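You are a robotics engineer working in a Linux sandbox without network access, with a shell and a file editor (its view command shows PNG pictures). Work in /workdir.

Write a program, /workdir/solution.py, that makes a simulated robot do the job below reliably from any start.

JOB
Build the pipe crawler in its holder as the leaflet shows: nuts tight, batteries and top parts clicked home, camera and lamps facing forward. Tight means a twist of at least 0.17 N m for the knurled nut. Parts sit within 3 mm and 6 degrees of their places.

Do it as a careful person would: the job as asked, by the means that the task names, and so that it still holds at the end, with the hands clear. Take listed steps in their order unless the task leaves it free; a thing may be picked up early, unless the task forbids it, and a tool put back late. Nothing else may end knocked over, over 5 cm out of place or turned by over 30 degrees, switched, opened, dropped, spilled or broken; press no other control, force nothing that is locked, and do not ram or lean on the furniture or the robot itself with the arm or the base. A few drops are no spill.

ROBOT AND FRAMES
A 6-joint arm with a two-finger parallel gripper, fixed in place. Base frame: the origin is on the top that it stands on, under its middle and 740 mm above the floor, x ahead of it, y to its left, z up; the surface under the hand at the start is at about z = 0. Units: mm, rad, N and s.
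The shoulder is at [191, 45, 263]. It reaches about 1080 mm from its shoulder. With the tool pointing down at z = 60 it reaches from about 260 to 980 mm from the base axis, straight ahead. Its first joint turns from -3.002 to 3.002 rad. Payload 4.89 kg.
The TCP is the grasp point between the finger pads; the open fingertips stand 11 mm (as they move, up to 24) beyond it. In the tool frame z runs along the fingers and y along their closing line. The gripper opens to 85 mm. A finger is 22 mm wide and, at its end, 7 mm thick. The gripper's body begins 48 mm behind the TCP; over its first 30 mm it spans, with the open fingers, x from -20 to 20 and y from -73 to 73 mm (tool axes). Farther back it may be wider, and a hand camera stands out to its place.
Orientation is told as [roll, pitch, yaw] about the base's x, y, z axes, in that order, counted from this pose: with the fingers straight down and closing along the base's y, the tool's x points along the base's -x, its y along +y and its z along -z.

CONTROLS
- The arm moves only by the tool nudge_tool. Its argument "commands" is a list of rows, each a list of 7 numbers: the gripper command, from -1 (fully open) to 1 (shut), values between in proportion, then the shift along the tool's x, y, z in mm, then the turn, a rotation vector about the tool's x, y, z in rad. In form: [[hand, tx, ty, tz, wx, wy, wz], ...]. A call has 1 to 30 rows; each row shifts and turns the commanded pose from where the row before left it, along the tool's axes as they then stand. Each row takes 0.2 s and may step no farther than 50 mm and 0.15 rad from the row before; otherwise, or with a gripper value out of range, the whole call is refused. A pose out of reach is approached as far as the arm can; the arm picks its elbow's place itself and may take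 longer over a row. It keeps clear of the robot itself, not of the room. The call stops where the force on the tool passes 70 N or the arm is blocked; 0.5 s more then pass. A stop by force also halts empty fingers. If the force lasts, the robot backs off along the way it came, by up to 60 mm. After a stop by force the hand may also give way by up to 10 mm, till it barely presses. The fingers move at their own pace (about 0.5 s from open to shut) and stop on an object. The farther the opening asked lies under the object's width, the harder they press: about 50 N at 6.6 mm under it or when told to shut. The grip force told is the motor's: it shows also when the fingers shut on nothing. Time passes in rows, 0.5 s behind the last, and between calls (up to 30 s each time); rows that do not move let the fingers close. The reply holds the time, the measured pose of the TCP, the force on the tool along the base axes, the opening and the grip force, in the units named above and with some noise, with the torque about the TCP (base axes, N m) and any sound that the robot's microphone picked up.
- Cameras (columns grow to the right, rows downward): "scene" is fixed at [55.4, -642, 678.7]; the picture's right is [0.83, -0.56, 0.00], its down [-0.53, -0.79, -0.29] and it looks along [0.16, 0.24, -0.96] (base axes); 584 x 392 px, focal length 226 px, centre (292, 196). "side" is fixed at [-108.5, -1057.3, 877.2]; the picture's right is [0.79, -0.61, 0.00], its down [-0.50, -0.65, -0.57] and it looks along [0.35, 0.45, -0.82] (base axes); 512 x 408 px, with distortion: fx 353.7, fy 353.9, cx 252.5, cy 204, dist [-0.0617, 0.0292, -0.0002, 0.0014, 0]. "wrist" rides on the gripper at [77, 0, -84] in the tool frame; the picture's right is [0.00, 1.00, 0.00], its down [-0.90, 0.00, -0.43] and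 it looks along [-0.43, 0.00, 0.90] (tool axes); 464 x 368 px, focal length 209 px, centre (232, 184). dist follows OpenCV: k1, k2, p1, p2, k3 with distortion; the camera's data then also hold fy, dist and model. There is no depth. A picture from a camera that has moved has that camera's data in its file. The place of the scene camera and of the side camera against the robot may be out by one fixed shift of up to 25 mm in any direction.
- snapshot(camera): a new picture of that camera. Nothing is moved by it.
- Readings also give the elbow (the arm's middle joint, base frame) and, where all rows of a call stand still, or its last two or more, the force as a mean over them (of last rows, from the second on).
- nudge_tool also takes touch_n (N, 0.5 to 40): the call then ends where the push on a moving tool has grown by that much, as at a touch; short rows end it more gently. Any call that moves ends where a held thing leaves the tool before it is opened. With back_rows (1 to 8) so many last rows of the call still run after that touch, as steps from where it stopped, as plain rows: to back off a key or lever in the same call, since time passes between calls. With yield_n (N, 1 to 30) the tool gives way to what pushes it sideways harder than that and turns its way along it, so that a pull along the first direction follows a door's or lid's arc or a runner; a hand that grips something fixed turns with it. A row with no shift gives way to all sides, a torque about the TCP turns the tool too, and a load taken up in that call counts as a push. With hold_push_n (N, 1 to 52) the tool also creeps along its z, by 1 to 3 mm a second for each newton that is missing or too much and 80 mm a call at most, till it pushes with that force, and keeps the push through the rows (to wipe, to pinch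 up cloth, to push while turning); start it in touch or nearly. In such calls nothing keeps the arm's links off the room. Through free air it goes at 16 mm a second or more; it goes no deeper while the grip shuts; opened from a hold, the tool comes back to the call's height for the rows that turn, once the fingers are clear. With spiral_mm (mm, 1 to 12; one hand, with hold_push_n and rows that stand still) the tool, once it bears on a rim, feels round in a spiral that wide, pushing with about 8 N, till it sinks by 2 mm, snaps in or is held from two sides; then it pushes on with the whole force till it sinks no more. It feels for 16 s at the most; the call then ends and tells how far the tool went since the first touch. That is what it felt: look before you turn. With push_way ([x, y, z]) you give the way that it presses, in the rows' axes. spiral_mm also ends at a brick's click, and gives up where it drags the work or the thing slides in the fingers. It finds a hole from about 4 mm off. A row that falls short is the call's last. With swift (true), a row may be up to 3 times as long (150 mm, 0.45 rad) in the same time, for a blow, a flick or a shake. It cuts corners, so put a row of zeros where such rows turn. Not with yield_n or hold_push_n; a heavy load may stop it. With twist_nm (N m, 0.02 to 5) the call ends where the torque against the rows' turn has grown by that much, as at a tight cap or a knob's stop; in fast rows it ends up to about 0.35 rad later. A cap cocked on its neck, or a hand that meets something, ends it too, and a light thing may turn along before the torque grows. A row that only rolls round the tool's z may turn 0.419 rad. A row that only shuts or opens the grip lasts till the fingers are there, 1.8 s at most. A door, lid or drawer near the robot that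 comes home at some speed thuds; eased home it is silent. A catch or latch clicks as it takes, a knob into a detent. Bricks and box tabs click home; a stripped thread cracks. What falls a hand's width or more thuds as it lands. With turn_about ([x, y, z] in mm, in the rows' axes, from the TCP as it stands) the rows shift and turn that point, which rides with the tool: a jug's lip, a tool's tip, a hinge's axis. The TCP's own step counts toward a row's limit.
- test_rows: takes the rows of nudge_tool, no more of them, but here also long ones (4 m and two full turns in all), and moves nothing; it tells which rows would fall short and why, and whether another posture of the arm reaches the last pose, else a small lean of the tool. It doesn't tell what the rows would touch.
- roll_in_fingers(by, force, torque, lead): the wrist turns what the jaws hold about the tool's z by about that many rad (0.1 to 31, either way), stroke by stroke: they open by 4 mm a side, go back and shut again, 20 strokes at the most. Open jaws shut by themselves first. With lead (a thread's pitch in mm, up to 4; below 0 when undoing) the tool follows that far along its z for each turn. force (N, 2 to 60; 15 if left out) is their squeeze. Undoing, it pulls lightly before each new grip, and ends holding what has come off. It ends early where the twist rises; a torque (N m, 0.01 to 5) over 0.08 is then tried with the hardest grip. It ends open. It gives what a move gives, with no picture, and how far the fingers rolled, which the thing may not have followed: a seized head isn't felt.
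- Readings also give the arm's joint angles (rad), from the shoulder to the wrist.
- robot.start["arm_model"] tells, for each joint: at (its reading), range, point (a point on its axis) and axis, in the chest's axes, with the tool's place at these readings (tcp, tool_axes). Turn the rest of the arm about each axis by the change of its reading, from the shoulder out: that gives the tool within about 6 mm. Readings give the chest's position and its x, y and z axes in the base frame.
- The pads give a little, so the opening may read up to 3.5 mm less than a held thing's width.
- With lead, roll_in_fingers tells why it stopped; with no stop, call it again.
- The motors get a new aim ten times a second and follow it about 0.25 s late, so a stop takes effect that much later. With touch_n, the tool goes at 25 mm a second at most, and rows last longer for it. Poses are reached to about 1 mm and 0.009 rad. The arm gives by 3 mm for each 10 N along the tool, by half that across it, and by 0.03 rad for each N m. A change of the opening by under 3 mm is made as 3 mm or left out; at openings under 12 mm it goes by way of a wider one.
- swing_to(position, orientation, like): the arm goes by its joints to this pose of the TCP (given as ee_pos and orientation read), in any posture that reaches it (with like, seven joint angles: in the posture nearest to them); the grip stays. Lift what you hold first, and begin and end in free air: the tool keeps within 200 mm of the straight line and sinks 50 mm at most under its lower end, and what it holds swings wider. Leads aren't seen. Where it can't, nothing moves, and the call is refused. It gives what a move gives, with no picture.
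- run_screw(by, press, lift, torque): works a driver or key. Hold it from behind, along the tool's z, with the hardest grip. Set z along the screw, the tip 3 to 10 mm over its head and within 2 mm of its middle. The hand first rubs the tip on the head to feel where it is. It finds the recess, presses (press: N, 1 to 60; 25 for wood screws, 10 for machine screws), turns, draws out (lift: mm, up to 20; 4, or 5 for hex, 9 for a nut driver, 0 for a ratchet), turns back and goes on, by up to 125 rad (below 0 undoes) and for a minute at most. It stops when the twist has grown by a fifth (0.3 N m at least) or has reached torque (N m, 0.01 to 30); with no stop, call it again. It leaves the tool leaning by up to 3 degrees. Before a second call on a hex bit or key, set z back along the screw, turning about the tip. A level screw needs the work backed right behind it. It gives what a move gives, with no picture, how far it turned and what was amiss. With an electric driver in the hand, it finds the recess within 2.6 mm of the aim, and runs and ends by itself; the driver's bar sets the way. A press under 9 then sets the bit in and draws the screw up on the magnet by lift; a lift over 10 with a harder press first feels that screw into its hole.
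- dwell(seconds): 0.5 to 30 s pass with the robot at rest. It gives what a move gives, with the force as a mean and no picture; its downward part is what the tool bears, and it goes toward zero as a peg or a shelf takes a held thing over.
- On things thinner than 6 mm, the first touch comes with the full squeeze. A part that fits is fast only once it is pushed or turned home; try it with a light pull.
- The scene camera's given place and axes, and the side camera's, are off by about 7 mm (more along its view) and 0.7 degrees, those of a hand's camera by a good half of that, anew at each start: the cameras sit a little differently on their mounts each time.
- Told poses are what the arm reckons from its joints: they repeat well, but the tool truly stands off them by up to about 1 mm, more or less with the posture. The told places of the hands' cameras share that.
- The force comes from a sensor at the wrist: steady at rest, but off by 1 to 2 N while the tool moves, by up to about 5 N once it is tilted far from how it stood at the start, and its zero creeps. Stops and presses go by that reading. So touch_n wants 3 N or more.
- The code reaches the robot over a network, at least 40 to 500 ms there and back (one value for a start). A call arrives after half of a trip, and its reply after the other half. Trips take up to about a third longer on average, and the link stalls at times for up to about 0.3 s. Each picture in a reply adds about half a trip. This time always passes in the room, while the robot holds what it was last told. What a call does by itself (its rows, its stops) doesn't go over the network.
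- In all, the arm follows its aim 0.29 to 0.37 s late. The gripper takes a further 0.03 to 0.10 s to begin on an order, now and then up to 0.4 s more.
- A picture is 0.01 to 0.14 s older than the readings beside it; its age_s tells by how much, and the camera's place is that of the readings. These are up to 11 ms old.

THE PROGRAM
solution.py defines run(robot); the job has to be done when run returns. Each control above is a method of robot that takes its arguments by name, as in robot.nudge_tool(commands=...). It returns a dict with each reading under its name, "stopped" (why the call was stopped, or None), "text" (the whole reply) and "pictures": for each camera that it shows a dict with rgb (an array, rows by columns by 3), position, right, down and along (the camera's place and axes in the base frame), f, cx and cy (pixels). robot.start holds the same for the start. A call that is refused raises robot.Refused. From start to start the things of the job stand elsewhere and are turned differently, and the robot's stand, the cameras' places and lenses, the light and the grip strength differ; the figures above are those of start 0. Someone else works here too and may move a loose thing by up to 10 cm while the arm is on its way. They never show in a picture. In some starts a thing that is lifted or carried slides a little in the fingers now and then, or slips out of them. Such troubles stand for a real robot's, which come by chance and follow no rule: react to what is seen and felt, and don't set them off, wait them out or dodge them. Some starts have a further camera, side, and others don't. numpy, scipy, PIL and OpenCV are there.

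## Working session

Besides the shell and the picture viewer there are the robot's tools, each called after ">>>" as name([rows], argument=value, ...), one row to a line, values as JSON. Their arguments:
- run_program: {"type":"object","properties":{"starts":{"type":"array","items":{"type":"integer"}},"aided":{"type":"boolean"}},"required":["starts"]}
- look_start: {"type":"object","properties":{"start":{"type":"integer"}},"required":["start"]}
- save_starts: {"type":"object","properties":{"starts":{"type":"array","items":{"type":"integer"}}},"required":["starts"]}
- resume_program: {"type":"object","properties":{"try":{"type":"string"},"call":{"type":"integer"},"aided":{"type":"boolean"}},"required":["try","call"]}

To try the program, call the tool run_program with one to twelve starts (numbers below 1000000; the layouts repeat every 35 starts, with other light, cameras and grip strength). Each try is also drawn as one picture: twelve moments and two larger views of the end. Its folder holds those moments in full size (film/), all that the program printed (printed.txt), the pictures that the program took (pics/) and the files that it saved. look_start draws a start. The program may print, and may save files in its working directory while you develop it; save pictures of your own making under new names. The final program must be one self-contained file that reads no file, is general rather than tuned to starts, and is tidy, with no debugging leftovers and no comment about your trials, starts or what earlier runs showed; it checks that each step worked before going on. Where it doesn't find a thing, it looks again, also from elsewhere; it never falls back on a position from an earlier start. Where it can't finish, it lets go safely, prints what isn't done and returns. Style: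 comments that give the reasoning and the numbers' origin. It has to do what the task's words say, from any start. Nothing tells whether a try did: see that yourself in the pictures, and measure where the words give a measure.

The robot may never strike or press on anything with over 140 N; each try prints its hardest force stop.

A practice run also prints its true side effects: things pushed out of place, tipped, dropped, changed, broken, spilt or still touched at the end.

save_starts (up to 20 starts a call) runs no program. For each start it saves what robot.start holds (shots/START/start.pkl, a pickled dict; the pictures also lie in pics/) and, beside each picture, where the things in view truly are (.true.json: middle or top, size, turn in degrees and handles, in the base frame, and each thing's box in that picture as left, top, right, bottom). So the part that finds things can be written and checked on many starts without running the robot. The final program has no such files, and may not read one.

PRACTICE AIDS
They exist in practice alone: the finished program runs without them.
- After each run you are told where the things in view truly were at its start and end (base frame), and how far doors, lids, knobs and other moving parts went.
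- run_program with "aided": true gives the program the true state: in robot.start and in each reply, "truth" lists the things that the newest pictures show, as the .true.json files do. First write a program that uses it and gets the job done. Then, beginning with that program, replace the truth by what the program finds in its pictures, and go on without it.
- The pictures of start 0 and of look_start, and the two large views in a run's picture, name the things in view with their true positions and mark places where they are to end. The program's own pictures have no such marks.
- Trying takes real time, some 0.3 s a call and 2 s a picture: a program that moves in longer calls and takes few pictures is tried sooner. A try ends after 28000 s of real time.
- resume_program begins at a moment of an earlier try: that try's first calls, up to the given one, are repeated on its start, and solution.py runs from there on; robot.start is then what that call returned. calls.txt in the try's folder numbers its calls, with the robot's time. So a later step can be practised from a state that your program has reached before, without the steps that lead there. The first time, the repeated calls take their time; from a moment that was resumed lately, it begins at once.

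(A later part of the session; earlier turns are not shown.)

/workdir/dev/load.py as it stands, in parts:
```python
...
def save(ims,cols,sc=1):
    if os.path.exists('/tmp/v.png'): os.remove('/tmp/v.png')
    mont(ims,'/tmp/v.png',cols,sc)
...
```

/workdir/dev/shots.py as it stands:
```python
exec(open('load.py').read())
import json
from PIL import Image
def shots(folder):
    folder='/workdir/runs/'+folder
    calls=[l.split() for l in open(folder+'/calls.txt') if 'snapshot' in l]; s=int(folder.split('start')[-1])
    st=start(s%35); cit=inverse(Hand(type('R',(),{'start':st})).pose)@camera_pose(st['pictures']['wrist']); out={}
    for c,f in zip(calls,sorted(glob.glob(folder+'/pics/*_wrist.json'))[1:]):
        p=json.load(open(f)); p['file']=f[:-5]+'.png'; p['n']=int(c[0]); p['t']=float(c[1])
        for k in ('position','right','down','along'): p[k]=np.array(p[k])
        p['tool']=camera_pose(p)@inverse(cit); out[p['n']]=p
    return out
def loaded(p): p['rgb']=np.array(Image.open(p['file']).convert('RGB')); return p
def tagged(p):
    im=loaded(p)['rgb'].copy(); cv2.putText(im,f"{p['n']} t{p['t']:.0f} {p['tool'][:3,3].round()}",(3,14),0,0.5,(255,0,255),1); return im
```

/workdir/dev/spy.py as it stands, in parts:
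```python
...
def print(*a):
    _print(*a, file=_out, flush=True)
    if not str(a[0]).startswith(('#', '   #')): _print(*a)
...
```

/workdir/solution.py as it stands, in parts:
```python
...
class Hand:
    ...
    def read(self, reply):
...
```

>>> run_program(starts=[460,461,462,463,464,465,466,467,468,469,470,471])

```text
start 460: the program ran to its end; ended at 1339 s after 378 calls; force stops 0; side effects: none; picture: runs/038_start460/film.png
truly, at the start (base frame, mm): wheel axle middle [465.0, -288.0, 33.0], turned -81.0 degrees; wheel axle middle [418.0, -146.0, 33.0], turned 42.0 degrees; gear motor middle [644.0, -72.0, 19.0], turned 55.0 degrees; crawler cover middle [992.0, -387.0, 18.0], turned 35.0 degrees; battery pack middle [527.0, -52.0, 12.0], turned -3.0 degrees; knurled nut middle [838.0, -223.0, 8.0], turned -8.0 degrees; battery pack middle [383.0, 20.0, 12.0], turned -28.0 degrees; knurled nut middle [732.0, -195.0, 8.0], turned 56.0 degrees; camera mast middle [789.0, -348.0, 12.0], turned 95.0 degrees; camera head middle [698.0, -568.0, 16.0], turned -42.0 degrees; head lamp middle [650.0, -491.0, 10.0], turned 39.0 degrees; head lamp middle [919.0, -545.0, 10.0], turned 36.0 degrees; stub antenna middle [692.0, -422.0, 8.0], turned -158.0 degrees; crawler hull middle [629.0, -247.0, 52.0], turned -45.0 degrees
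truly, at the end (base frame, mm): wheel axle middle [574.0, -191.0, 38.0], turned -45.0 degrees; wheel axle middle [685.0, -302.0, 38.0], turned -45.0 degrees; gear motor middle [628.0, -247.0, 46.0], turned 134.0 degrees; crawler cover middle [629.0, -248.0, 61.0], turned -46.0 degrees; battery pack middle [603.0, -221.0, 46.0], turned 135.0 degrees; knurled nut middle [671.0, -290.0, 78.0], turned -21.0 degrees; battery pack middle [655.0, -273.0, 46.0], turned 135.0 degrees; knurled nut middle [587.0, -204.0, 78.0], turned 41.0 degrees; camera mast middle [629.0, -248.0, 95.0], turned -46.0 degrees; camera head middle [631.0, -250.0, 131.0], turned -46.0 degrees; head lamp middle [685.0, -328.0, 85.0], turned -46.0 degrees; head lamp middle [708.0, -306.0, 85.0], turned -46.0 degrees; stub antenna middle [563.0, -181.0, 99.0], turned -45.0 degrees; crawler hull middle [629.0, -247.0, 52.0], turned -46.0 degrees; crawler leaflet middle [702.0, 79.0, 133.0], turned -46.0 degrees
the crawler is built

start 461: the program ran to its end; ended at 1412 s after 404 calls; force stops 0; side effects: none; picture: runs/038_start461/film.png
truly, at the start (base frame, mm): wheel axle middle [299.0, -480.0, 33.0], turned -69.0 degrees; wheel axle middle [74.0, -272.0, 33.0], turned -58.0 degrees; gear motor middle [498.0, -301.0, 19.0], turned 21.0 degrees; crawler cover middle [620.0, -577.0, 18.0], turned 143.0 degrees; battery pack middle [240.0, -330.0, 12.0], turned 140.0 degrees; knurled nut middle [520.0, -361.0, 8.0], turned 136.0 degrees; battery pack middle [320.0, -123.0, 12.0], turned -88.0 degrees; knurled nut middle [552.0, -424.0, 8.0], turned -80.0 degrees; camera mast middle [543.0, -660.0, 12.0], turned -103.0 degrees; camera head middle [610.0,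 -827.0, 16.0], turned -97.0 degrees; head lamp middle [437.0, -584.0, 10.0], turned -49.0 degrees; head lamp middle [620.0, -373.0, 10.0], turned 128.0 degrees; stub antenna middle [760.0, -385.0, 8.0], turned 17.0 degrees; crawler hull middle [417.0, -389.0, 52.0], turned -45.0 degrees; crawler leaflet middle [576.0, -124.0, 133.0], turned -43.0 degrees
truly, at the end (base frame, mm): wheel axle middle [362.0, -332.0, 38.0], turned 135.0 degrees; wheel axle middle [472.0, -444.0, 38.0], turned -45.0 degrees; gear motor middle [418.0, -388.0, 46.0], turned -45.0 degrees; crawler cover middle [417.0, -389.0, 61.0], turned -45.0 degrees; battery pack middle [391.0, -362.0, 46.0], turned -45.0 degrees; knurled nut middle [375.0, -345.0, 78.0], turned 105.0 degrees; battery pack middle [443.0, -414.0, 46.0], turned -45.0 degrees; knurled nut middle [460.0, -431.0, 78.0], turned 87.0 degrees; camera mast middle [417.0, -389.0, 95.0], turned 135.0 degrees; camera head middle [419.0, -390.0, 131.0], turned -45.0 degrees; head lamp middle [474.0, -468.0, 85.0], turned -45.0 degrees; head lamp middle [496.0, -445.0, 85.0], turned -45.0 degrees; stub antenna middle [351.0, -322.0, 99.0], turned -45.0 degrees; crawler hull middle [417.0, -388.0, 52.0], turned -45.0 degrees; crawler leaflet middle [576.0, -124.0, 133.0], turned -43.0 degrees
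wheel axle: something is in the way
the crawler is built

start 462: the program ran to its end; ended at 1402 s after 381 calls; force stops 0; side effects: none; picture: runs/038_start462/film.png
truly, at the start (base frame, mm): wheel axle middle [614.0, -383.0, 33.0], turned 173.0 degrees; wheel axle middle [458.0, -331.0, 33.0], turned 25.0 degrees; gear motor middle [413.0, -47.0, 19.0], turned 118.0 degrees; crawler cover middle [853.0, -350.0, 18.0], turned -46.0 degrees; battery pack middle [471.0, 8.0, 12.0], turned -142.0 degrees; knurled nut middle [931.0, -189.0, 8.0], turned 90.0 degrees; battery pack middle [411.0, 73.0, 12.0], turned 35.0 degrees; knurled nut middle [724.0, -145.0, 8.0], turned 69.0 degrees; camera mast middle [923.0, -543.0, 12.0], turned -2.0 degrees; camera head middle [760.0, -424.0, 16.0], turned 130.0 degrees; head lamp middle [805.0, -98.0, 10.0], turned 44.0 degrees; head lamp middle [752.0, -209.0, 10.0], turned -140.0 degrees; stub antenna middle [834.0, -670.0, 8.0], turned 41.0 degrees; crawler leaflet middle [613.0, 175.0, 133.0], turned -48.0 degrees; crawler hull middle [594.0, -212.0, 52.0], turned -45.0 degrees
truly, at the end (base frame, mm): wheel axle middle [651.0, -266.0, 38.0], turned -44.0 degrees; wheel axle middle [538.0, -156.0, 38.0], turned -44.0 degrees; gear motor middle [594.0, -212.0, 46.0], turned 135.0 degrees; crawler cover middle [594.0, -212.0, 61.0], turned -44.0 degrees; battery pack middle [568.0, -186.0, 46.0], turned -44.0 degrees; knurled nut middle [637.0, -254.0, 78.0], turned 86.0 degrees; battery pack middle [621.0, -238.0, 46.0], turned -43.0 degrees; knurled nut middle [551.0, -170.0, 78.0], turned 41.0 degrees; camera mast middle [594.0, -212.0, 95.0], turned -44.0 degrees; camera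 head middle [596.0, -213.0, 131.0], turned -44.0 degrees; head lamp middle [675.0, -267.0, 85.0], turned -44.0 degrees; head lamp middle [652.0, -290.0, 85.0], turned -44.0 degrees; stub antenna middle [527.0, -146.0, 99.0], turned -44.0 degrees; crawler hull middle [594.0, -212.0, 52.0], turned -44.0 degrees; crawler leaflet middle [613.0, 175.0, 133.0], turned -48.0 degrees
wheel axle: something is in the way
the crawler is built

start 463: the program ran to its end; ended at 1498 s after 418 calls; force stops 0; side effects: none; picture: runs/038_start463/film.png
truly, at the start (base frame, mm): wheel axle middle [479.0, -145.0, 33.0], turned 91.0 degrees; wheel axle middle [278.0, -31.0, 33.0], turned -162.0 degrees; gear motor middle [450.0, -30.0, 19.0], turned 159.0 degrees; crawler cover middle [1003.0, 36.0, 18.0], turned -155.0 degrees; battery pack middle [728.0, 67.0, 12.0], turned -131.0 degrees; knurled nut middle [830.0, 162.0, 8.0], turned 34.0 degrees; battery pack middle [563.0, -273.0, 12.0], turned -133.0 degrees; knurled nut middle [952.0, -227.0, 8.0], turned -5.0 degrees; camera mast middle [682.0, -124.0, 12.0], turned 5.0 degrees; camera head middle [529.0, 60.0, 16.0], turned 100.0 degrees; head lamp middle [757.0, -118.0, 10.0], turned -149.0 degrees; head lamp middle [718.0, -243.0, 10.0], turned 52.0 degrees; stub antenna middle [662.0, -186.0, 8.0], turned -4.0 degrees; crawler hull middle [620.0, -30.0, 52.0], turned 0.0 degrees; crawler leaflet middle [502.0, 223.0, 133.0], turned -2.0 degrees
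truly, at the end (base frame, mm): wheel axle middle [540.0, -29.0, 38.0], turned -180.0 degrees; wheel axle middle [698.0, -30.0, 38.0], turned -180.0 degrees; gear motor middle [619.0, -29.0, 46.0], turned 180.0 degrees; crawler cover middle [618.0, -30.0, 61.0], turned 0.0 degrees; battery pack middle [582.0, -30.0, 46.0], turned 0.0 degrees; knurled nut middle [559.0, -30.0, 78.0], turned 11.0 degrees; battery pack middle [656.0, -30.0, 46.0], turned 0.0 degrees; knurled nut middle [679.0, -30.0, 78.0], turned -37.0 degrees; camera mast middle [618.0, -30.0, 95.0], turned -90.0 degrees; camera head middle [621.0, -30.0, 131.0], turned -1.0 degrees; head lamp middle [714.0, -46.0, 85.0], turned 0.0 degrees; head lamp middle [715.0, -14.0, 85.0], turned 0.0 degrees; stub antenna middle [524.0, -29.0, 99.0], turned 0.0 degrees; crawler hull middle [619.0, -30.0, 52.0], turned 0.0 degrees; crawler leaflet middle [502.0, 223.0, 133.0], turned -2.0 degrees
gear motor: it slipped from the grip
antenna: it slipped from the grip
the crawler is built

start 464: the program ran to its end; ended at 1529 s after 422 calls; force stops 0; side effects: none; picture: runs/038_start464/film.png
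truly, at the start (base frame, mm): wheel axle middle [460.0, -414.0, 33.0], turned -88.0 degrees; wheel axle middle [341.0, -2.0, 33.0], turned 172.0 degrees; gear motor middle [423.0, -154.0, 19.0], turned -118.0 degrees; crawler cover middle [850.0, -405.0, 18.0], turned 34.0 degrees; battery pack middle [550.0, -140.0, 12.0], turned -146.0 degrees; knurled nut middle [812.0, -174.0, 8.0], turned 117.0 degrees; battery pack middle [284.0, -284.0, 12.0], turned -156.0 degrees; knurled nut middle [691.0, -610.0, 8.0], turned 25.0 degrees; camera mast middle [926.0, -538.0, 12.0], turned 24.0 degrees; camera head middle [718.0, -246.0, 16.0], turned -25.0 degrees; head lamp middle [699.0, -670.0, 10.0], turned -43.0 degrees; head lamp middle [769.0, -665.0, 10.0], turned -3.0 degrees; stub antenna middle [613.0, -502.0, 8.0], turned -130.0 degrees
truly, at the end (base frame, mm): wheel axle middle [538.0, -226.0, 38.0], turned -45.0 degrees; wheel axle middle [649.0, -338.0, 38.0], turned 135.0 degrees; gear motor middle [594.0, -282.0, 46.0], turned -46.0 degrees; crawler cover middle [593.0, -282.0, 61.0], turned -46.0 degrees; battery pack middle [568.0, -256.0, 46.0], turned -45.0 degrees; knurled nut middle [552.0, -240.0, 78.0], turned 85.0 degrees; battery pack middle [620.0, -309.0, 46.0], turned -46.0 degrees; knurled nut middle [636.0, -325.0, 78.0], turned 39.0 degrees; camera mast middle [593.0, -282.0, 95.0], turned -136.0 degrees; camera head middle [594.0, -284.0, 131.0], turned -46.0 degrees; head lamp middle [648.0, -362.0, 85.0], turned -47.0 degrees; head lamp middle [671.0, -340.0, 85.0], turned -45.0 degrees; stub antenna middle [527.0, -215.0, 99.0], turned -45.0 degrees; crawler hull middle [594.0, -283.0, 52.0], turned -46.0 degrees; crawler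 leaflet middle [629.0, 80.0, 133.0], turned -46.0 degrees
battery pack: the fingers missed it
the crawler is built

start 465: the program ran to its end; ended at 1376 s after 405 calls; force stops 0; side effects: none; picture: runs/038_start465/film.png
truly, at the start (base frame, mm): wheel axle middle [790.0, -218.0, 33.0], turned -18.0 degrees; wheel axle middle [499.0, -90.0, 33.0], turned -40.0 degrees; gear motor middle [401.0, -253.0, 19.0], turned 111.0 degrees; crawler cover middle [560.0, -493.0, 18.0], turned 136.0 degrees; battery pack middle [526.0, -319.0, 12.0], turned -114.0 degrees; knurled nut middle [865.0, -402.0, 8.0], turned 119.0 degrees; battery pack middle [420.0, 80.0, 12.0], turned 63.0 degrees; knurled nut middle [980.0, -227.0, 8.0], turned 68.0 degrees; camera mast middle [803.0, -368.0, 12.0], turned 82.0 degrees; camera head middle [627.0, -66.0, 16.0], turned 15.0 degrees; head lamp middle [837.0, -709.0, 10.0], turned -158.0 degrees; head lamp middle [848.0, -508.0, 10.0], turned -80.0 degrees; stub antenna middle [748.0, -496.0, 8.0], turned -11.0 degrees; crawler hull middle [629.0, -247.0, 52.0], turned -45.0 degrees; crawler leaflet middle [673.0, 101.0, 133.0], turned -43.0 degrees
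truly, at the end (base frame, mm): wheel axle middle [685.0, -303.0, 38.0], turned -44.0 degrees; wheel axle middle [573.0, -192.0, 38.0], turned -44.0 degrees; gear motor middle [629.0, -248.0, 46.0], turned 136.0 degrees; crawler cover middle [629.0, -247.0, 61.0], turned -45.0 degrees; battery pack middle [603.0, -222.0, 46.0], turned 135.0 degrees; knurled nut middle [587.0, -206.0, 78.0], turned 128.0 degrees; battery pack middle [656.0, -274.0, 46.0], turned -44.0 degrees; knurled nut middle [673.0, -290.0, 78.0], turned 38.0 degrees; camera mast middle [629.0, -247.0, 95.0], turned -44.0 degrees; camera head middle [631.0, -249.0, 131.0], turned -45.0 degrees; head lamp middle [708.0, -303.0, 85.0], turned -46.0 degrees; head lamp middle [686.0, -326.0, 85.0], turned -45.0 degrees; stub antenna middle [562.0, -181.0, 99.0], turned -134.0 degrees; crawler hull middle [630.0, -248.0, 52.0], turned -44.0 degrees; crawler leaflet middle [673.0, 101.0, 133.0], turned -43.0 degrees
wheel axle: it slipped from the grip
gear motor: the fingers missed it
antenna: the spot is not free
the crawler is built

start 466: the program ran to its end; ended at 1363 s after 357 calls; force stops 0; side effects: none; picture: runs/038_start466/film.png
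truly, at the start (base frame, mm): wheel axle middle [282.0, -311.0, 33.0], turned -47.0 degrees; wheel axle middle [377.0, -140.0, 33.0], turned -41.0 degrees; gear motor middle [378.0, -278.0, 19.0], turned 164.0 degrees; crawler cover middle [897.0, -337.0, 18.0], turned -18.0 degrees; battery pack middle [415.0, -413.0, 12.0], turned 81.0 degrees; knurled nut middle [539.0, -542.0, 8.0], turned 45.0 degrees; battery pack middle [501.0, -75.0, 12.0], turned -111.0 degrees; knurled nut middle [763.0, -463.0, 8.0], turned 19.0 degrees; camera mast middle [629.0, -209.0, 12.0], turned -61.0 degrees; camera head middle [511.0, -452.0, 16.0], turned 179.0 degrees; head lamp middle [682.0, -552.0, 10.0], turned -18.0 degrees; head lamp middle [672.0, -446.0, 10.0], turned 106.0 degrees; stub antenna middle [643.0, -655.0, 8.0], turned -68.0 degrees
truly, at the end (base frame, mm): wheel axle middle [613.0, -374.0, 38.0], turned -45.0 degrees; wheel axle middle [502.0, -262.0, 38.0], turned -45.0 degrees; gear motor middle [558.0, -317.0, 46.0], turned 135.0 degrees; crawler cover middle [558.0, -317.0, 61.0], turned -46.0 degrees; battery pack middle [532.0, -292.0, 46.0], turned -45.0 degrees; knurled nut middle [516.0, -275.0, 78.0], turned 79.0 degrees; battery pack middle [584.0, -344.0, 46.0], turned -45.0 degrees; knurled nut middle [600.0, -361.0, 78.0], turned 39.0 degrees; camera mast middle [558.0, -317.0, 95.0], turned -46.0 degrees; camera head middle [560.0, -319.0, 131.0], turned -45.0 degrees; head lamp middle [636.0, -374.0, 85.0], turned -45.0 degrees; head lamp middle [614.0, -397.0, 85.0], turned -45.0 degrees; stub antenna middle [492.0, -250.0, 99.0], turned -46.0 degrees; crawler hull middle [558.0, -318.0, 52.0], turned -45.0 degrees; crawler leaflet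 middle [621.0, 29.0, 133.0], turned -43.0 degrees
the crawler is built

start 467: the program ran to its end; ended at 1383 s after 388 calls; force stops 0; side effects: none; picture: runs/038_start467/film.png
truly, at the start (base frame, mm): wheel axle middle [498.0, -308.0, 33.0], turned 42.0 degrees; wheel axle middle [312.0, -1.0, 33.0], turned -70.0 degrees; gear motor middle [644.0, -112.0, 19.0], turned 159.0 degrees; crawler cover middle [848.0, -204.0, 18.0], turned 116.0 degrees; battery pack middle [612.0, -381.0, 12.0], turned -32.0 degrees; knurled nut middle [756.0, -679.0, 8.0], turned 31.0 degrees; battery pack middle [459.0, -146.0, 12.0], turned 69.0 degrees; knurled nut middle [830.0, -407.0, 8.0], turned -65.0 degrees; camera mast middle [905.0, -531.0, 12.0], turned -26.0 degrees; camera head middle [598.0, -599.0, 16.0], turned -30.0 degrees; head lamp middle [710.0, -444.0, 10.0], turned 146.0 degrees; head lamp middle [996.0, -483.0, 10.0], turned -62.0 degrees; stub antenna middle [748.0, -387.0, 8.0], turned 94.0 degrees; crawler hull middle [629.0, -247.0, 52.0], turned -45.0 degrees
truly, at the end (base frame, mm): wheel axle middle [573.0, -191.0, 38.0], turned 135.0 degrees; wheel axle middle [686.0, -301.0, 38.0], turned -45.0 degrees; gear motor middle [629.0, -246.0, 46.0], turned -45.0 degrees; crawler cover middle [629.0, -245.0, 61.0], turned -45.0 degrees; battery pack middle [656.0, -273.0, 46.0], turned -45.0 degrees; knurled nut middle [672.0, -289.0, 78.0], turned 68.0 degrees; battery pack middle [603.0, -221.0, 46.0], turned 135.0 degrees; knurled nut middle [587.0, -204.0, 78.0], turned -75.0 degrees; camera mast middle [629.0, -245.0, 95.0], turned -45.0 degrees; camera head middle [631.0, -247.0, 131.0], turned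 -45.0 degrees; head lamp middle [686.0, -325.0, 85.0], turned -46.0 degrees; head lamp middle [708.0, -302.0, 85.0], turned -46.0 degrees; stub antenna middle [563.0, -179.0, 99.0], turned -44.0 degrees; crawler hull middle [629.0, -247.0, 52.0], turned -45.0 degrees; crawler leaflet middle [687.0, 134.0, 133.0], turned -46.0 degrees
the crawler is built

start 468: the program ran to its end; ended at 1338 s after 371 calls; force stops 0; side effects: none; picture: runs/038_start468/film.png
truly, at the start (base frame, mm): wheel axle middle [614.0, -384.0, 33.0], turned -47.0 degrees; wheel axle middle [547.0, -242.0, 33.0], turned 76.0 degrees; gear motor middle [381.0, -58.0, 19.0], turned -36.0 degrees; crawler cover middle [936.0, -130.0, 18.0], turned 17.0 degrees; battery pack middle [399.0, -341.0, 12.0], turned 52.0 degrees; knurled nut middle [927.0, -229.0, 8.0], turned -120.0 degrees; battery pack middle [326.0, -350.0, 12.0], turned -165.0 degrees; knurled nut middle [912.0, -350.0, 8.0], turned -52.0 degrees; camera mast middle [840.0, 61.0, 12.0], turned -125.0 degrees; camera head middle [611.0, 17.0, 16.0], turned 53.0 degrees; head lamp middle [659.0, -274.0, 10.0], turned 55.0 degrees; head lamp middle [756.0, -273.0, 10.0], turned -20.0 degrees; stub antenna middle [774.0, -158.0, 8.0], turned -50.0 degrees
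truly, at the end (base frame, mm): wheel axle middle [699.0, -130.0, 38.0], turned 0.0 degrees; wheel axle middle [541.0, -131.0, 38.0], turned -180.0 degrees; gear motor middle [619.0, -129.0, 46.0], turned -180.0 degrees; crawler cover middle [620.0, -129.0, 61.0], turned 0.0 degrees; battery pack middle [582.0, -130.0, 46.0], turned 0.0 degrees; knurled nut middle [559.0, -130.0, 78.0], turned -139.0 degrees; battery pack middle [656.0, -129.0, 46.0], turned 0.0 degrees; knurled nut middle [679.0, -129.0, 78.0], turned -66.0 degrees; camera mast middle [620.0, -129.0, 95.0], turned -90.0 degrees; camera head middle [623.0, -129.0, 131.0], turned 0.0 degrees; head lamp middle [716.0, -113.0, 85.0], turned 0.0 degrees; head lamp middle [716.0, -145.0, 85.0], turned 0.0 degrees; stub antenna middle [526.0, -129.0, 99.0], turned 0.0 degrees; crawler hull middle [619.0, -129.0, 52.0], turned 0.0 degrees; crawler leaflet middle [517.0, 184.0, 133.0], turned 3.0 degrees
wheel axle: it is not in its seat
camera head: it slipped from the grip
the crawler is built

start 469: the program ran to its end; ended at 1268 s after 364 calls; force stops 0; side effects: none; picture: runs/038_start469/film.png
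truly, at the start (base frame, mm): wheel axle middle [610.0, -110.0, 33.0], turned 51.0 degrees; wheel axle middle [324.0, 30.0, 33.0], turned -15.0 degrees; gear motor middle [272.0, -104.0, 19.0], turned -161.0 degrees; crawler cover middle [784.0, -373.0, 18.0], turned 122.0 degrees; battery pack middle [437.0, -228.0, 12.0], turned 60.0 degrees; knurled nut middle [636.0, -398.0, 8.0], turned -45.0 degrees; battery pack middle [397.0, -155.0, 12.0], turned 172.0 degrees; knurled nut middle [703.0, -451.0, 8.0], turned -17.0 degrees; camera mast middle [490.0, -598.0, 12.0], turned 125.0 degrees; camera head middle [439.0, -354.0, 16.0], turned -138.0 degrees; head lamp middle [743.0, -186.0, 10.0], turned -62.0 degrees; head lamp middle [611.0, -562.0, 10.0], turned -156.0 degrees; stub antenna middle [481.0, -447.0, 8.0], turned 130.0 degrees
truly, at the end (base frame, mm): wheel axle middle [501.0, -192.0, 38.0], turned -44.0 degrees; wheel axle middle [616.0, -301.0, 38.0], turned -44.0 degrees; gear motor middle [558.0, -247.0, 46.0], turned -45.0 degrees; crawler cover middle [559.0, -247.0, 61.0], turned -45.0 degrees; battery pack middle [532.0, -221.0, 46.0], turned -45.0 degrees; knurled nut middle [516.0, -205.0, 78.0], turned -57.0 degrees; battery pack middle [585.0, -273.0, 46.0], turned -45.0 degrees; knurled nut middle [601.0, -289.0, 78.0], turned -4.0 degrees; camera mast middle [559.0, -247.0, 95.0], turned -45.0 degrees; camera head middle [560.0, -249.0, 131.0], turned -45.0 degrees; head lamp middle [615.0, -326.0, 85.0], turned -45.0 degrees; head lamp middle [638.0, -303.0, 85.0], turned -45.0 degrees; stub antenna middle [492.0, -180.0, 99.0], turned -46.0 degrees; crawler hull middle [558.0, -247.0, 52.0], turned -45.0 degrees; crawler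 leaflet middle [690.0, 62.0, 133.0], turned -47.0 degrees
the crawler is built

start 470: the program ran to its end; ended at 1758 s after 477 calls; force stops 0; side effects: none; picture: runs/038_start470/film.png
truly, at the start (base frame, mm): wheel axle middle [319.0, -260.0, 33.0], turned -110.0 degrees; wheel axle middle [308.0, -6.0, 33.0], turned 110.0 degrees; gear motor middle [407.0, -66.0, 19.0], turned 88.0 degrees; crawler cover middle [785.0, -328.0, 18.0], turned 136.0 degrees; battery pack middle [449.0, -281.0, 12.0], turned 146.0 degrees; knurled nut middle [597.0, -514.0, 8.0], turned -56.0 degrees; battery pack middle [541.0, -106.0, 12.0], turned 86.0 degrees; knurled nut middle [590.0, -144.0, 8.0], turned -30.0 degrees; camera mast middle [720.0, -558.0, 12.0], turned 108.0 degrees; camera head middle [512.0, -462.0, 16.0], turned -81.0 degrees; head lamp middle [685.0, -510.0, 10.0], turned -164.0 degrees; head lamp middle [814.0, -562.0, 10.0], turned 115.0 degrees; stub antenna middle [693.0, -431.0, 8.0], turned 112.0 degrees; crawler hull middle [559.0, -247.0, 52.0], turned -45.0 degrees
truly, at the end (base frame, mm): wheel axle middle [504.0, -192.0, 38.0], turned -44.0 degrees; wheel axle middle [616.0, -303.0, 38.0], turned 136.0 degrees; gear motor middle [559.0, -247.0, 46.0], turned 135.0 degrees; crawler cover middle [559.0, -247.0, 61.0], turned -46.0 degrees; battery pack middle [533.0, -221.0, 46.0], turned -44.0 degrees; knurled nut middle [602.0, -290.0, 78.0], turned -51.0 degrees; battery pack middle [586.0, -273.0, 46.0], turned 135.0 degrees; knurled nut middle [517.0, -205.0, 78.0], turned -138.0 degrees; camera mast middle [559.0, -247.0, 95.0], turned -46.0 degrees; camera head middle [561.0, -248.0, 131.0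], turned -46.0 degrees; head lamp middle [614.0, -327.0, 85.0], turned -46.0 degrees; head lamp middle [637.0, -304.0, 85.0], turned -45.0 degrees; stub antenna middle [493.0, -179.0, 99.0], turned -46.0 degrees; crawler hull middle [559.0, -247.0, 52.0], turned -45.0 degrees; crawler leaflet middle [634.0, 92.0, 133.0], turned -39.0 degrees
battery pack: it slipped from the grip
battery pack: it slipped from the grip
camera mast: it slipped from the grip
antenna: it slipped from the grip
the crawler is built

start 471: the program ran to its end; ended at 1263 s after 385 calls; force stops 0; side effects: none; picture: runs/038_start471/film.png
truly, at the start (base frame, mm): wheel axle middle [467.0, -338.0, 33.0], turned 2.0 degrees; wheel axle middle [416.0, -95.0, 33.0], turned 38.0 degrees; gear motor middle [337.0, 12.0, 19.0], turned -143.0 degrees; crawler cover middle [875.0, -377.0, 18.0], turned -44.0 degrees; battery pack middle [631.0, -423.0, 12.0], turned 135.0 degrees; knurled nut middle [500.0, -144.0, 8.0], turned -170.0 degrees; battery pack middle [668.0, -158.0, 12.0], turned -29.0 degrees; knurled nut middle [818.0, -710.0, 8.0], turned 166.0 degrees; camera mast middle [813.0, -439.0, 12.0], turned 99.0 degrees; camera head middle [530.0, -583.0, 16.0], turned -108.0 degrees; head lamp middle [719.0, -266.0, 10.0], turned 81.0 degrees; head lamp middle [558.0, -512.0, 10.0], turned -56.0 degrees; stub antenna middle [767.0, -397.0, 8.0], turned -145.0 degrees; crawler hull middle [594.0, -283.0, 52.0], turned -45.0 degrees; crawler leaflet middle [714.0, 15.0, 133.0], turned -44.0 degrees
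truly, at the end (base frame, mm): wheel axle middle [539.0, -227.0, 38.0], turned -45.0 degrees; wheel axle middle [650.0, -339.0, 38.0], turned -45.0 degrees; gear motor middle [594.0, -283.0, 46.0], turned -46.0 degrees; crawler cover middle [593.0, -282.0, 61.0], turned -46.0 degrees; battery pack middle [620.0, -309.0, 46.0], turned 134.0 degrees; knurled nut middle [552.0, -240.0, 78.0], turned 138.0 degrees; battery pack middle [568.0, -256.0, 46.0], turned -45.0 degrees; knurled nut middle [636.0, -325.0, 78.0], turned 129.0 degrees; camera mast middle [593.0, -282.0, 95.0], turned -46.0 degrees; camera head middle [595.0, -284.0, 131.0], turned -46.0 degrees; head lamp middle [648.0, -362.0, 85.0], turned -46.0 degrees; head lamp middle [671.0, -340.0, 85.0], turned -46.0 degrees; stub antenna middle [527.0, -215.0, 99.0], turned -45.0 degrees; crawler hull middle [594.0, -282.0, 52.0], turned -46.0 degrees; crawler leaflet middle [714.0, 15.0, 133.0], turned -44.0 degrees
battery pack: the fingers missed it
the crawler is built
```

```bash
cd /workdir; md5sum solution.py dev/final_036.py runs/038_start471/solution.py
echo last12; cat runs/038_start*/printed.txt | sed 's/^[a-z ]*: //' | sort | uniq -c; echo all36; cat runs/03[678]_start*/printed.txt | sed 's/^[a-z ]*: //' | sort | uniq -c
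cd dev; for r in 036 038; do OMP_NUM_THREADS=1 python3 ttilt.py $r 2>&1 | grep total | awk '{printf "%s:%s ", $1, $NF} END{print ""}'; done
./py <<'EOF'
exec(open('shots.py').read())
for s,lo,hi in ((461,26,95),(462,26,95),(468,26,80),(465,290,345)):
    B=shots(f'038_start{s}'); print(s,' | '.join(f"{n}:{p['tool'][0,3]:.0f},{p['tool'][1,3]:.0f},{p['tool'][2,3]:.0f}" for n,p in B.items() if lo<n<hi))
EOF
```

```text
6dbd58d862a3cf629d0c2dca5fea6ac1  solution.py
6dbd58d862a3cf629d0c2dca5fea6ac1  dev/final_036.py
6dbd58d862a3cf629d0c2dca5fea6ac1  runs/038_start471/solution.py
last12
      1 it is not in its seat
      8 it slipped from the grip
      2 something is in the way
     12 the crawler is built
      3 the fingers missed it
      1 the spot is not free
all36
      1 it does not go in
      1 it is not in its seat
     29 it slipped from the grip
      3 something is in the way
     36 the crawler is built
      8 the fingers missed it
      1 the spot is not free
438:0.4 440:0.5 441:1.5 442:2.4 443:0.9 445:0.7 446:1.4 447:1.0 
461:0.6 465:1.1 466:0.4 467:1.7 468:0.6 469:1.0 470:1.4 
461 27:544,-722,223 | 29:733,-527,223 | 31:606,-394,230 | 33:413,-202,230 | 35:210,-410,230 | 37:403,-597,230 | 39:545,-720,222 | 41:734,-526,222 | 43:606,-391,230 | 45:263,-498,151 | 50:264,-497,230 | 52:264,-495,230 | 54:251,-581,159 | 56:250,-581,159 | 58:251,-582,160 | 60:252,-573,151 | 65:333,-364,157 | 71:363,-335,137 | 73:362,-334,138 | 75:139,-299,130 | 80:182,-426,131 | 86:154,-377,152 | 91:503,-417,156
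462 28:709,-555,223 | 30:903,-363,224 | 32:784,-215,232 | 34:478,-367,151 | 39:513,-186,156 | 45:541,-156,138 | 47:540,-157,138 | 49:611,-422,152 | 54:612,-423,230 | 56:611,-424,230 | 58:592,-450,159 | 60:593,-450,160 | 62:591,-450,159 | 64:615,-526,152 | 69:625,-296,156 | 75:653,-268,138 | 77:652,-267,138 | 79:416,-45,126 | 84:595,-212,155
468 28:752,-291,230 | 30:940,-274,222 | 32:939,-2,223 | 34:753,-1,231 | 36:506,-231,151 | 41:538,-171,157 | 47:539,-131,138 | 49:539,-128,137 | 52:539,-128,229 | 54:539,-131,230 | 56:541,-157,160 | 58:542,-155,159 | 61:540,-156,159 | 63:532,-258,160 | 65:534,-259,159 | 67:536,-257,160 | 69:535,-251,153 | 74:540,-171,156
465 304:726,-492,112 | 309:652,-474,112 | 314:556,-433,111 | 320:577,-434,230 | 322:576,-437,230 | 324:568,-433,203 | 326:570,-432,202 | 328:568,-431,203 | 330:617,-432,98 | 335:517,-396,108 | 341:556,-420,112
```

```bash
cd /workdir/dev; ./py <<'EOF'
exec(open('shots.py').read())
ims=[]
for s,ns in ((461,(45,50,56)),(462,(49,54,60)),(468,(41,47,52)),(465,(309,314,320))):
    B=shots(f'038_start{s}'); ims+=[tagged(B[n]) for n in ns]
save(ims,3,0.8)
EOF
```

```text
(no output)
```

View /tmp/v.png

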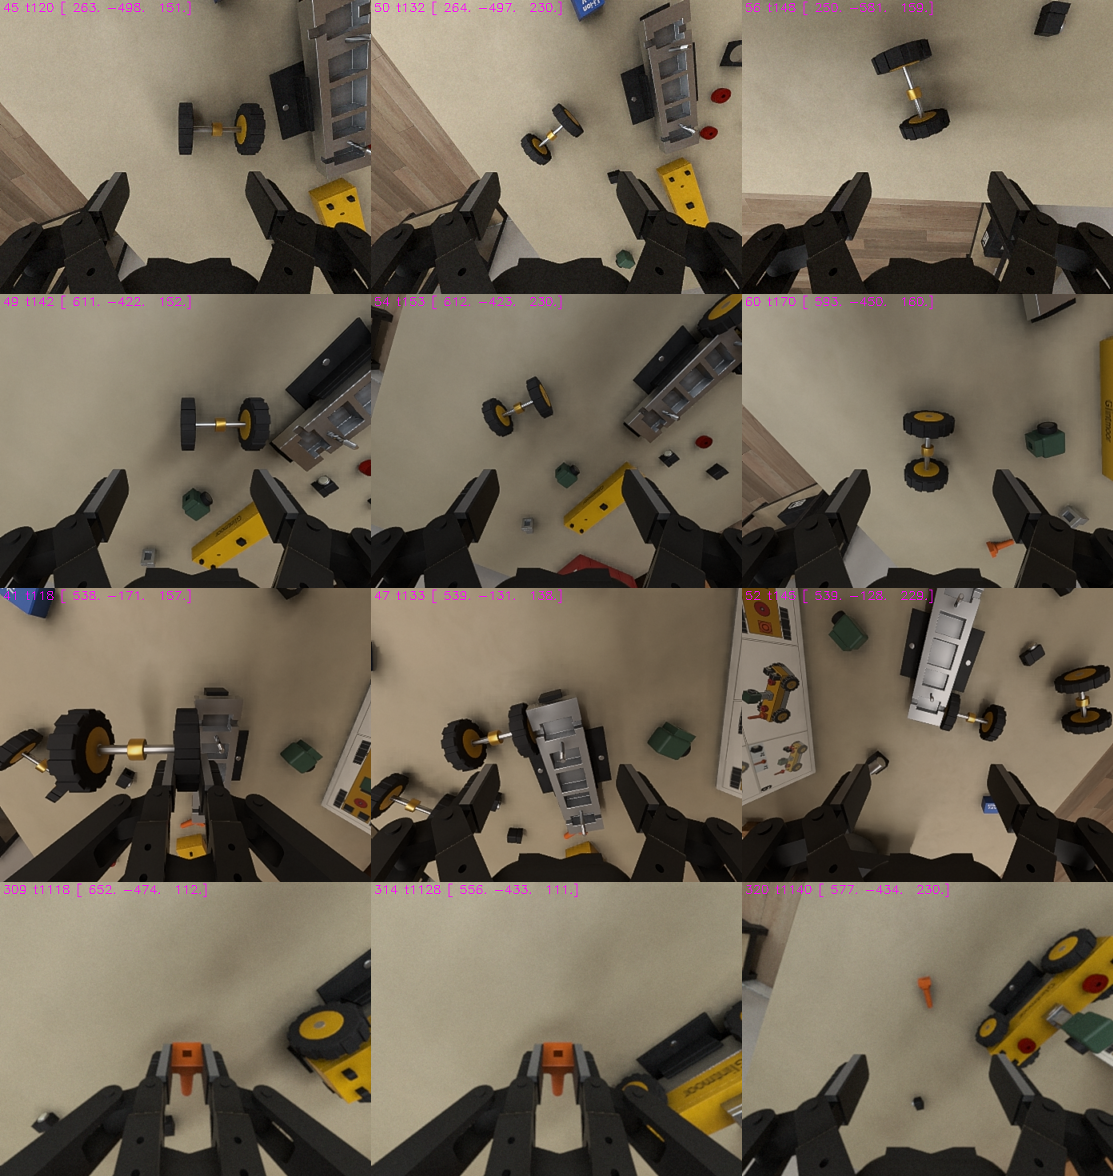

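```bash
cd /workdir; md5sum solution.py; wc -l solution.py; awk 'length>120' solution.py | wc -l; grep -n -i -E "open\(|pickle|truth|imwrite|TODO|debug|trial|start [0-9]|runs/" solution.py; grep -n "print(" solution.py; python3 -c "import ast; ast.parse(open('solution.py').read()); print('parses')"
```

```text
6dbd58d862a3cf629d0c2dca5fea6ac1  solution.py
1933 solution.py
0
1827:        print(f"{part.kind.name}: it has stuck short of its seat")
1871:            print(f"{part.kind.name}: {setback}")
1917:                print(f"the {piece.kind.name} may have shifted in its seat")
1930:        print("the crawler is built")
1933:        print(f"{reason}; not fitted:", ", ".join(kind.name for kind, _ in STEPS[len(builder.plan.fitted):]))
parses
```

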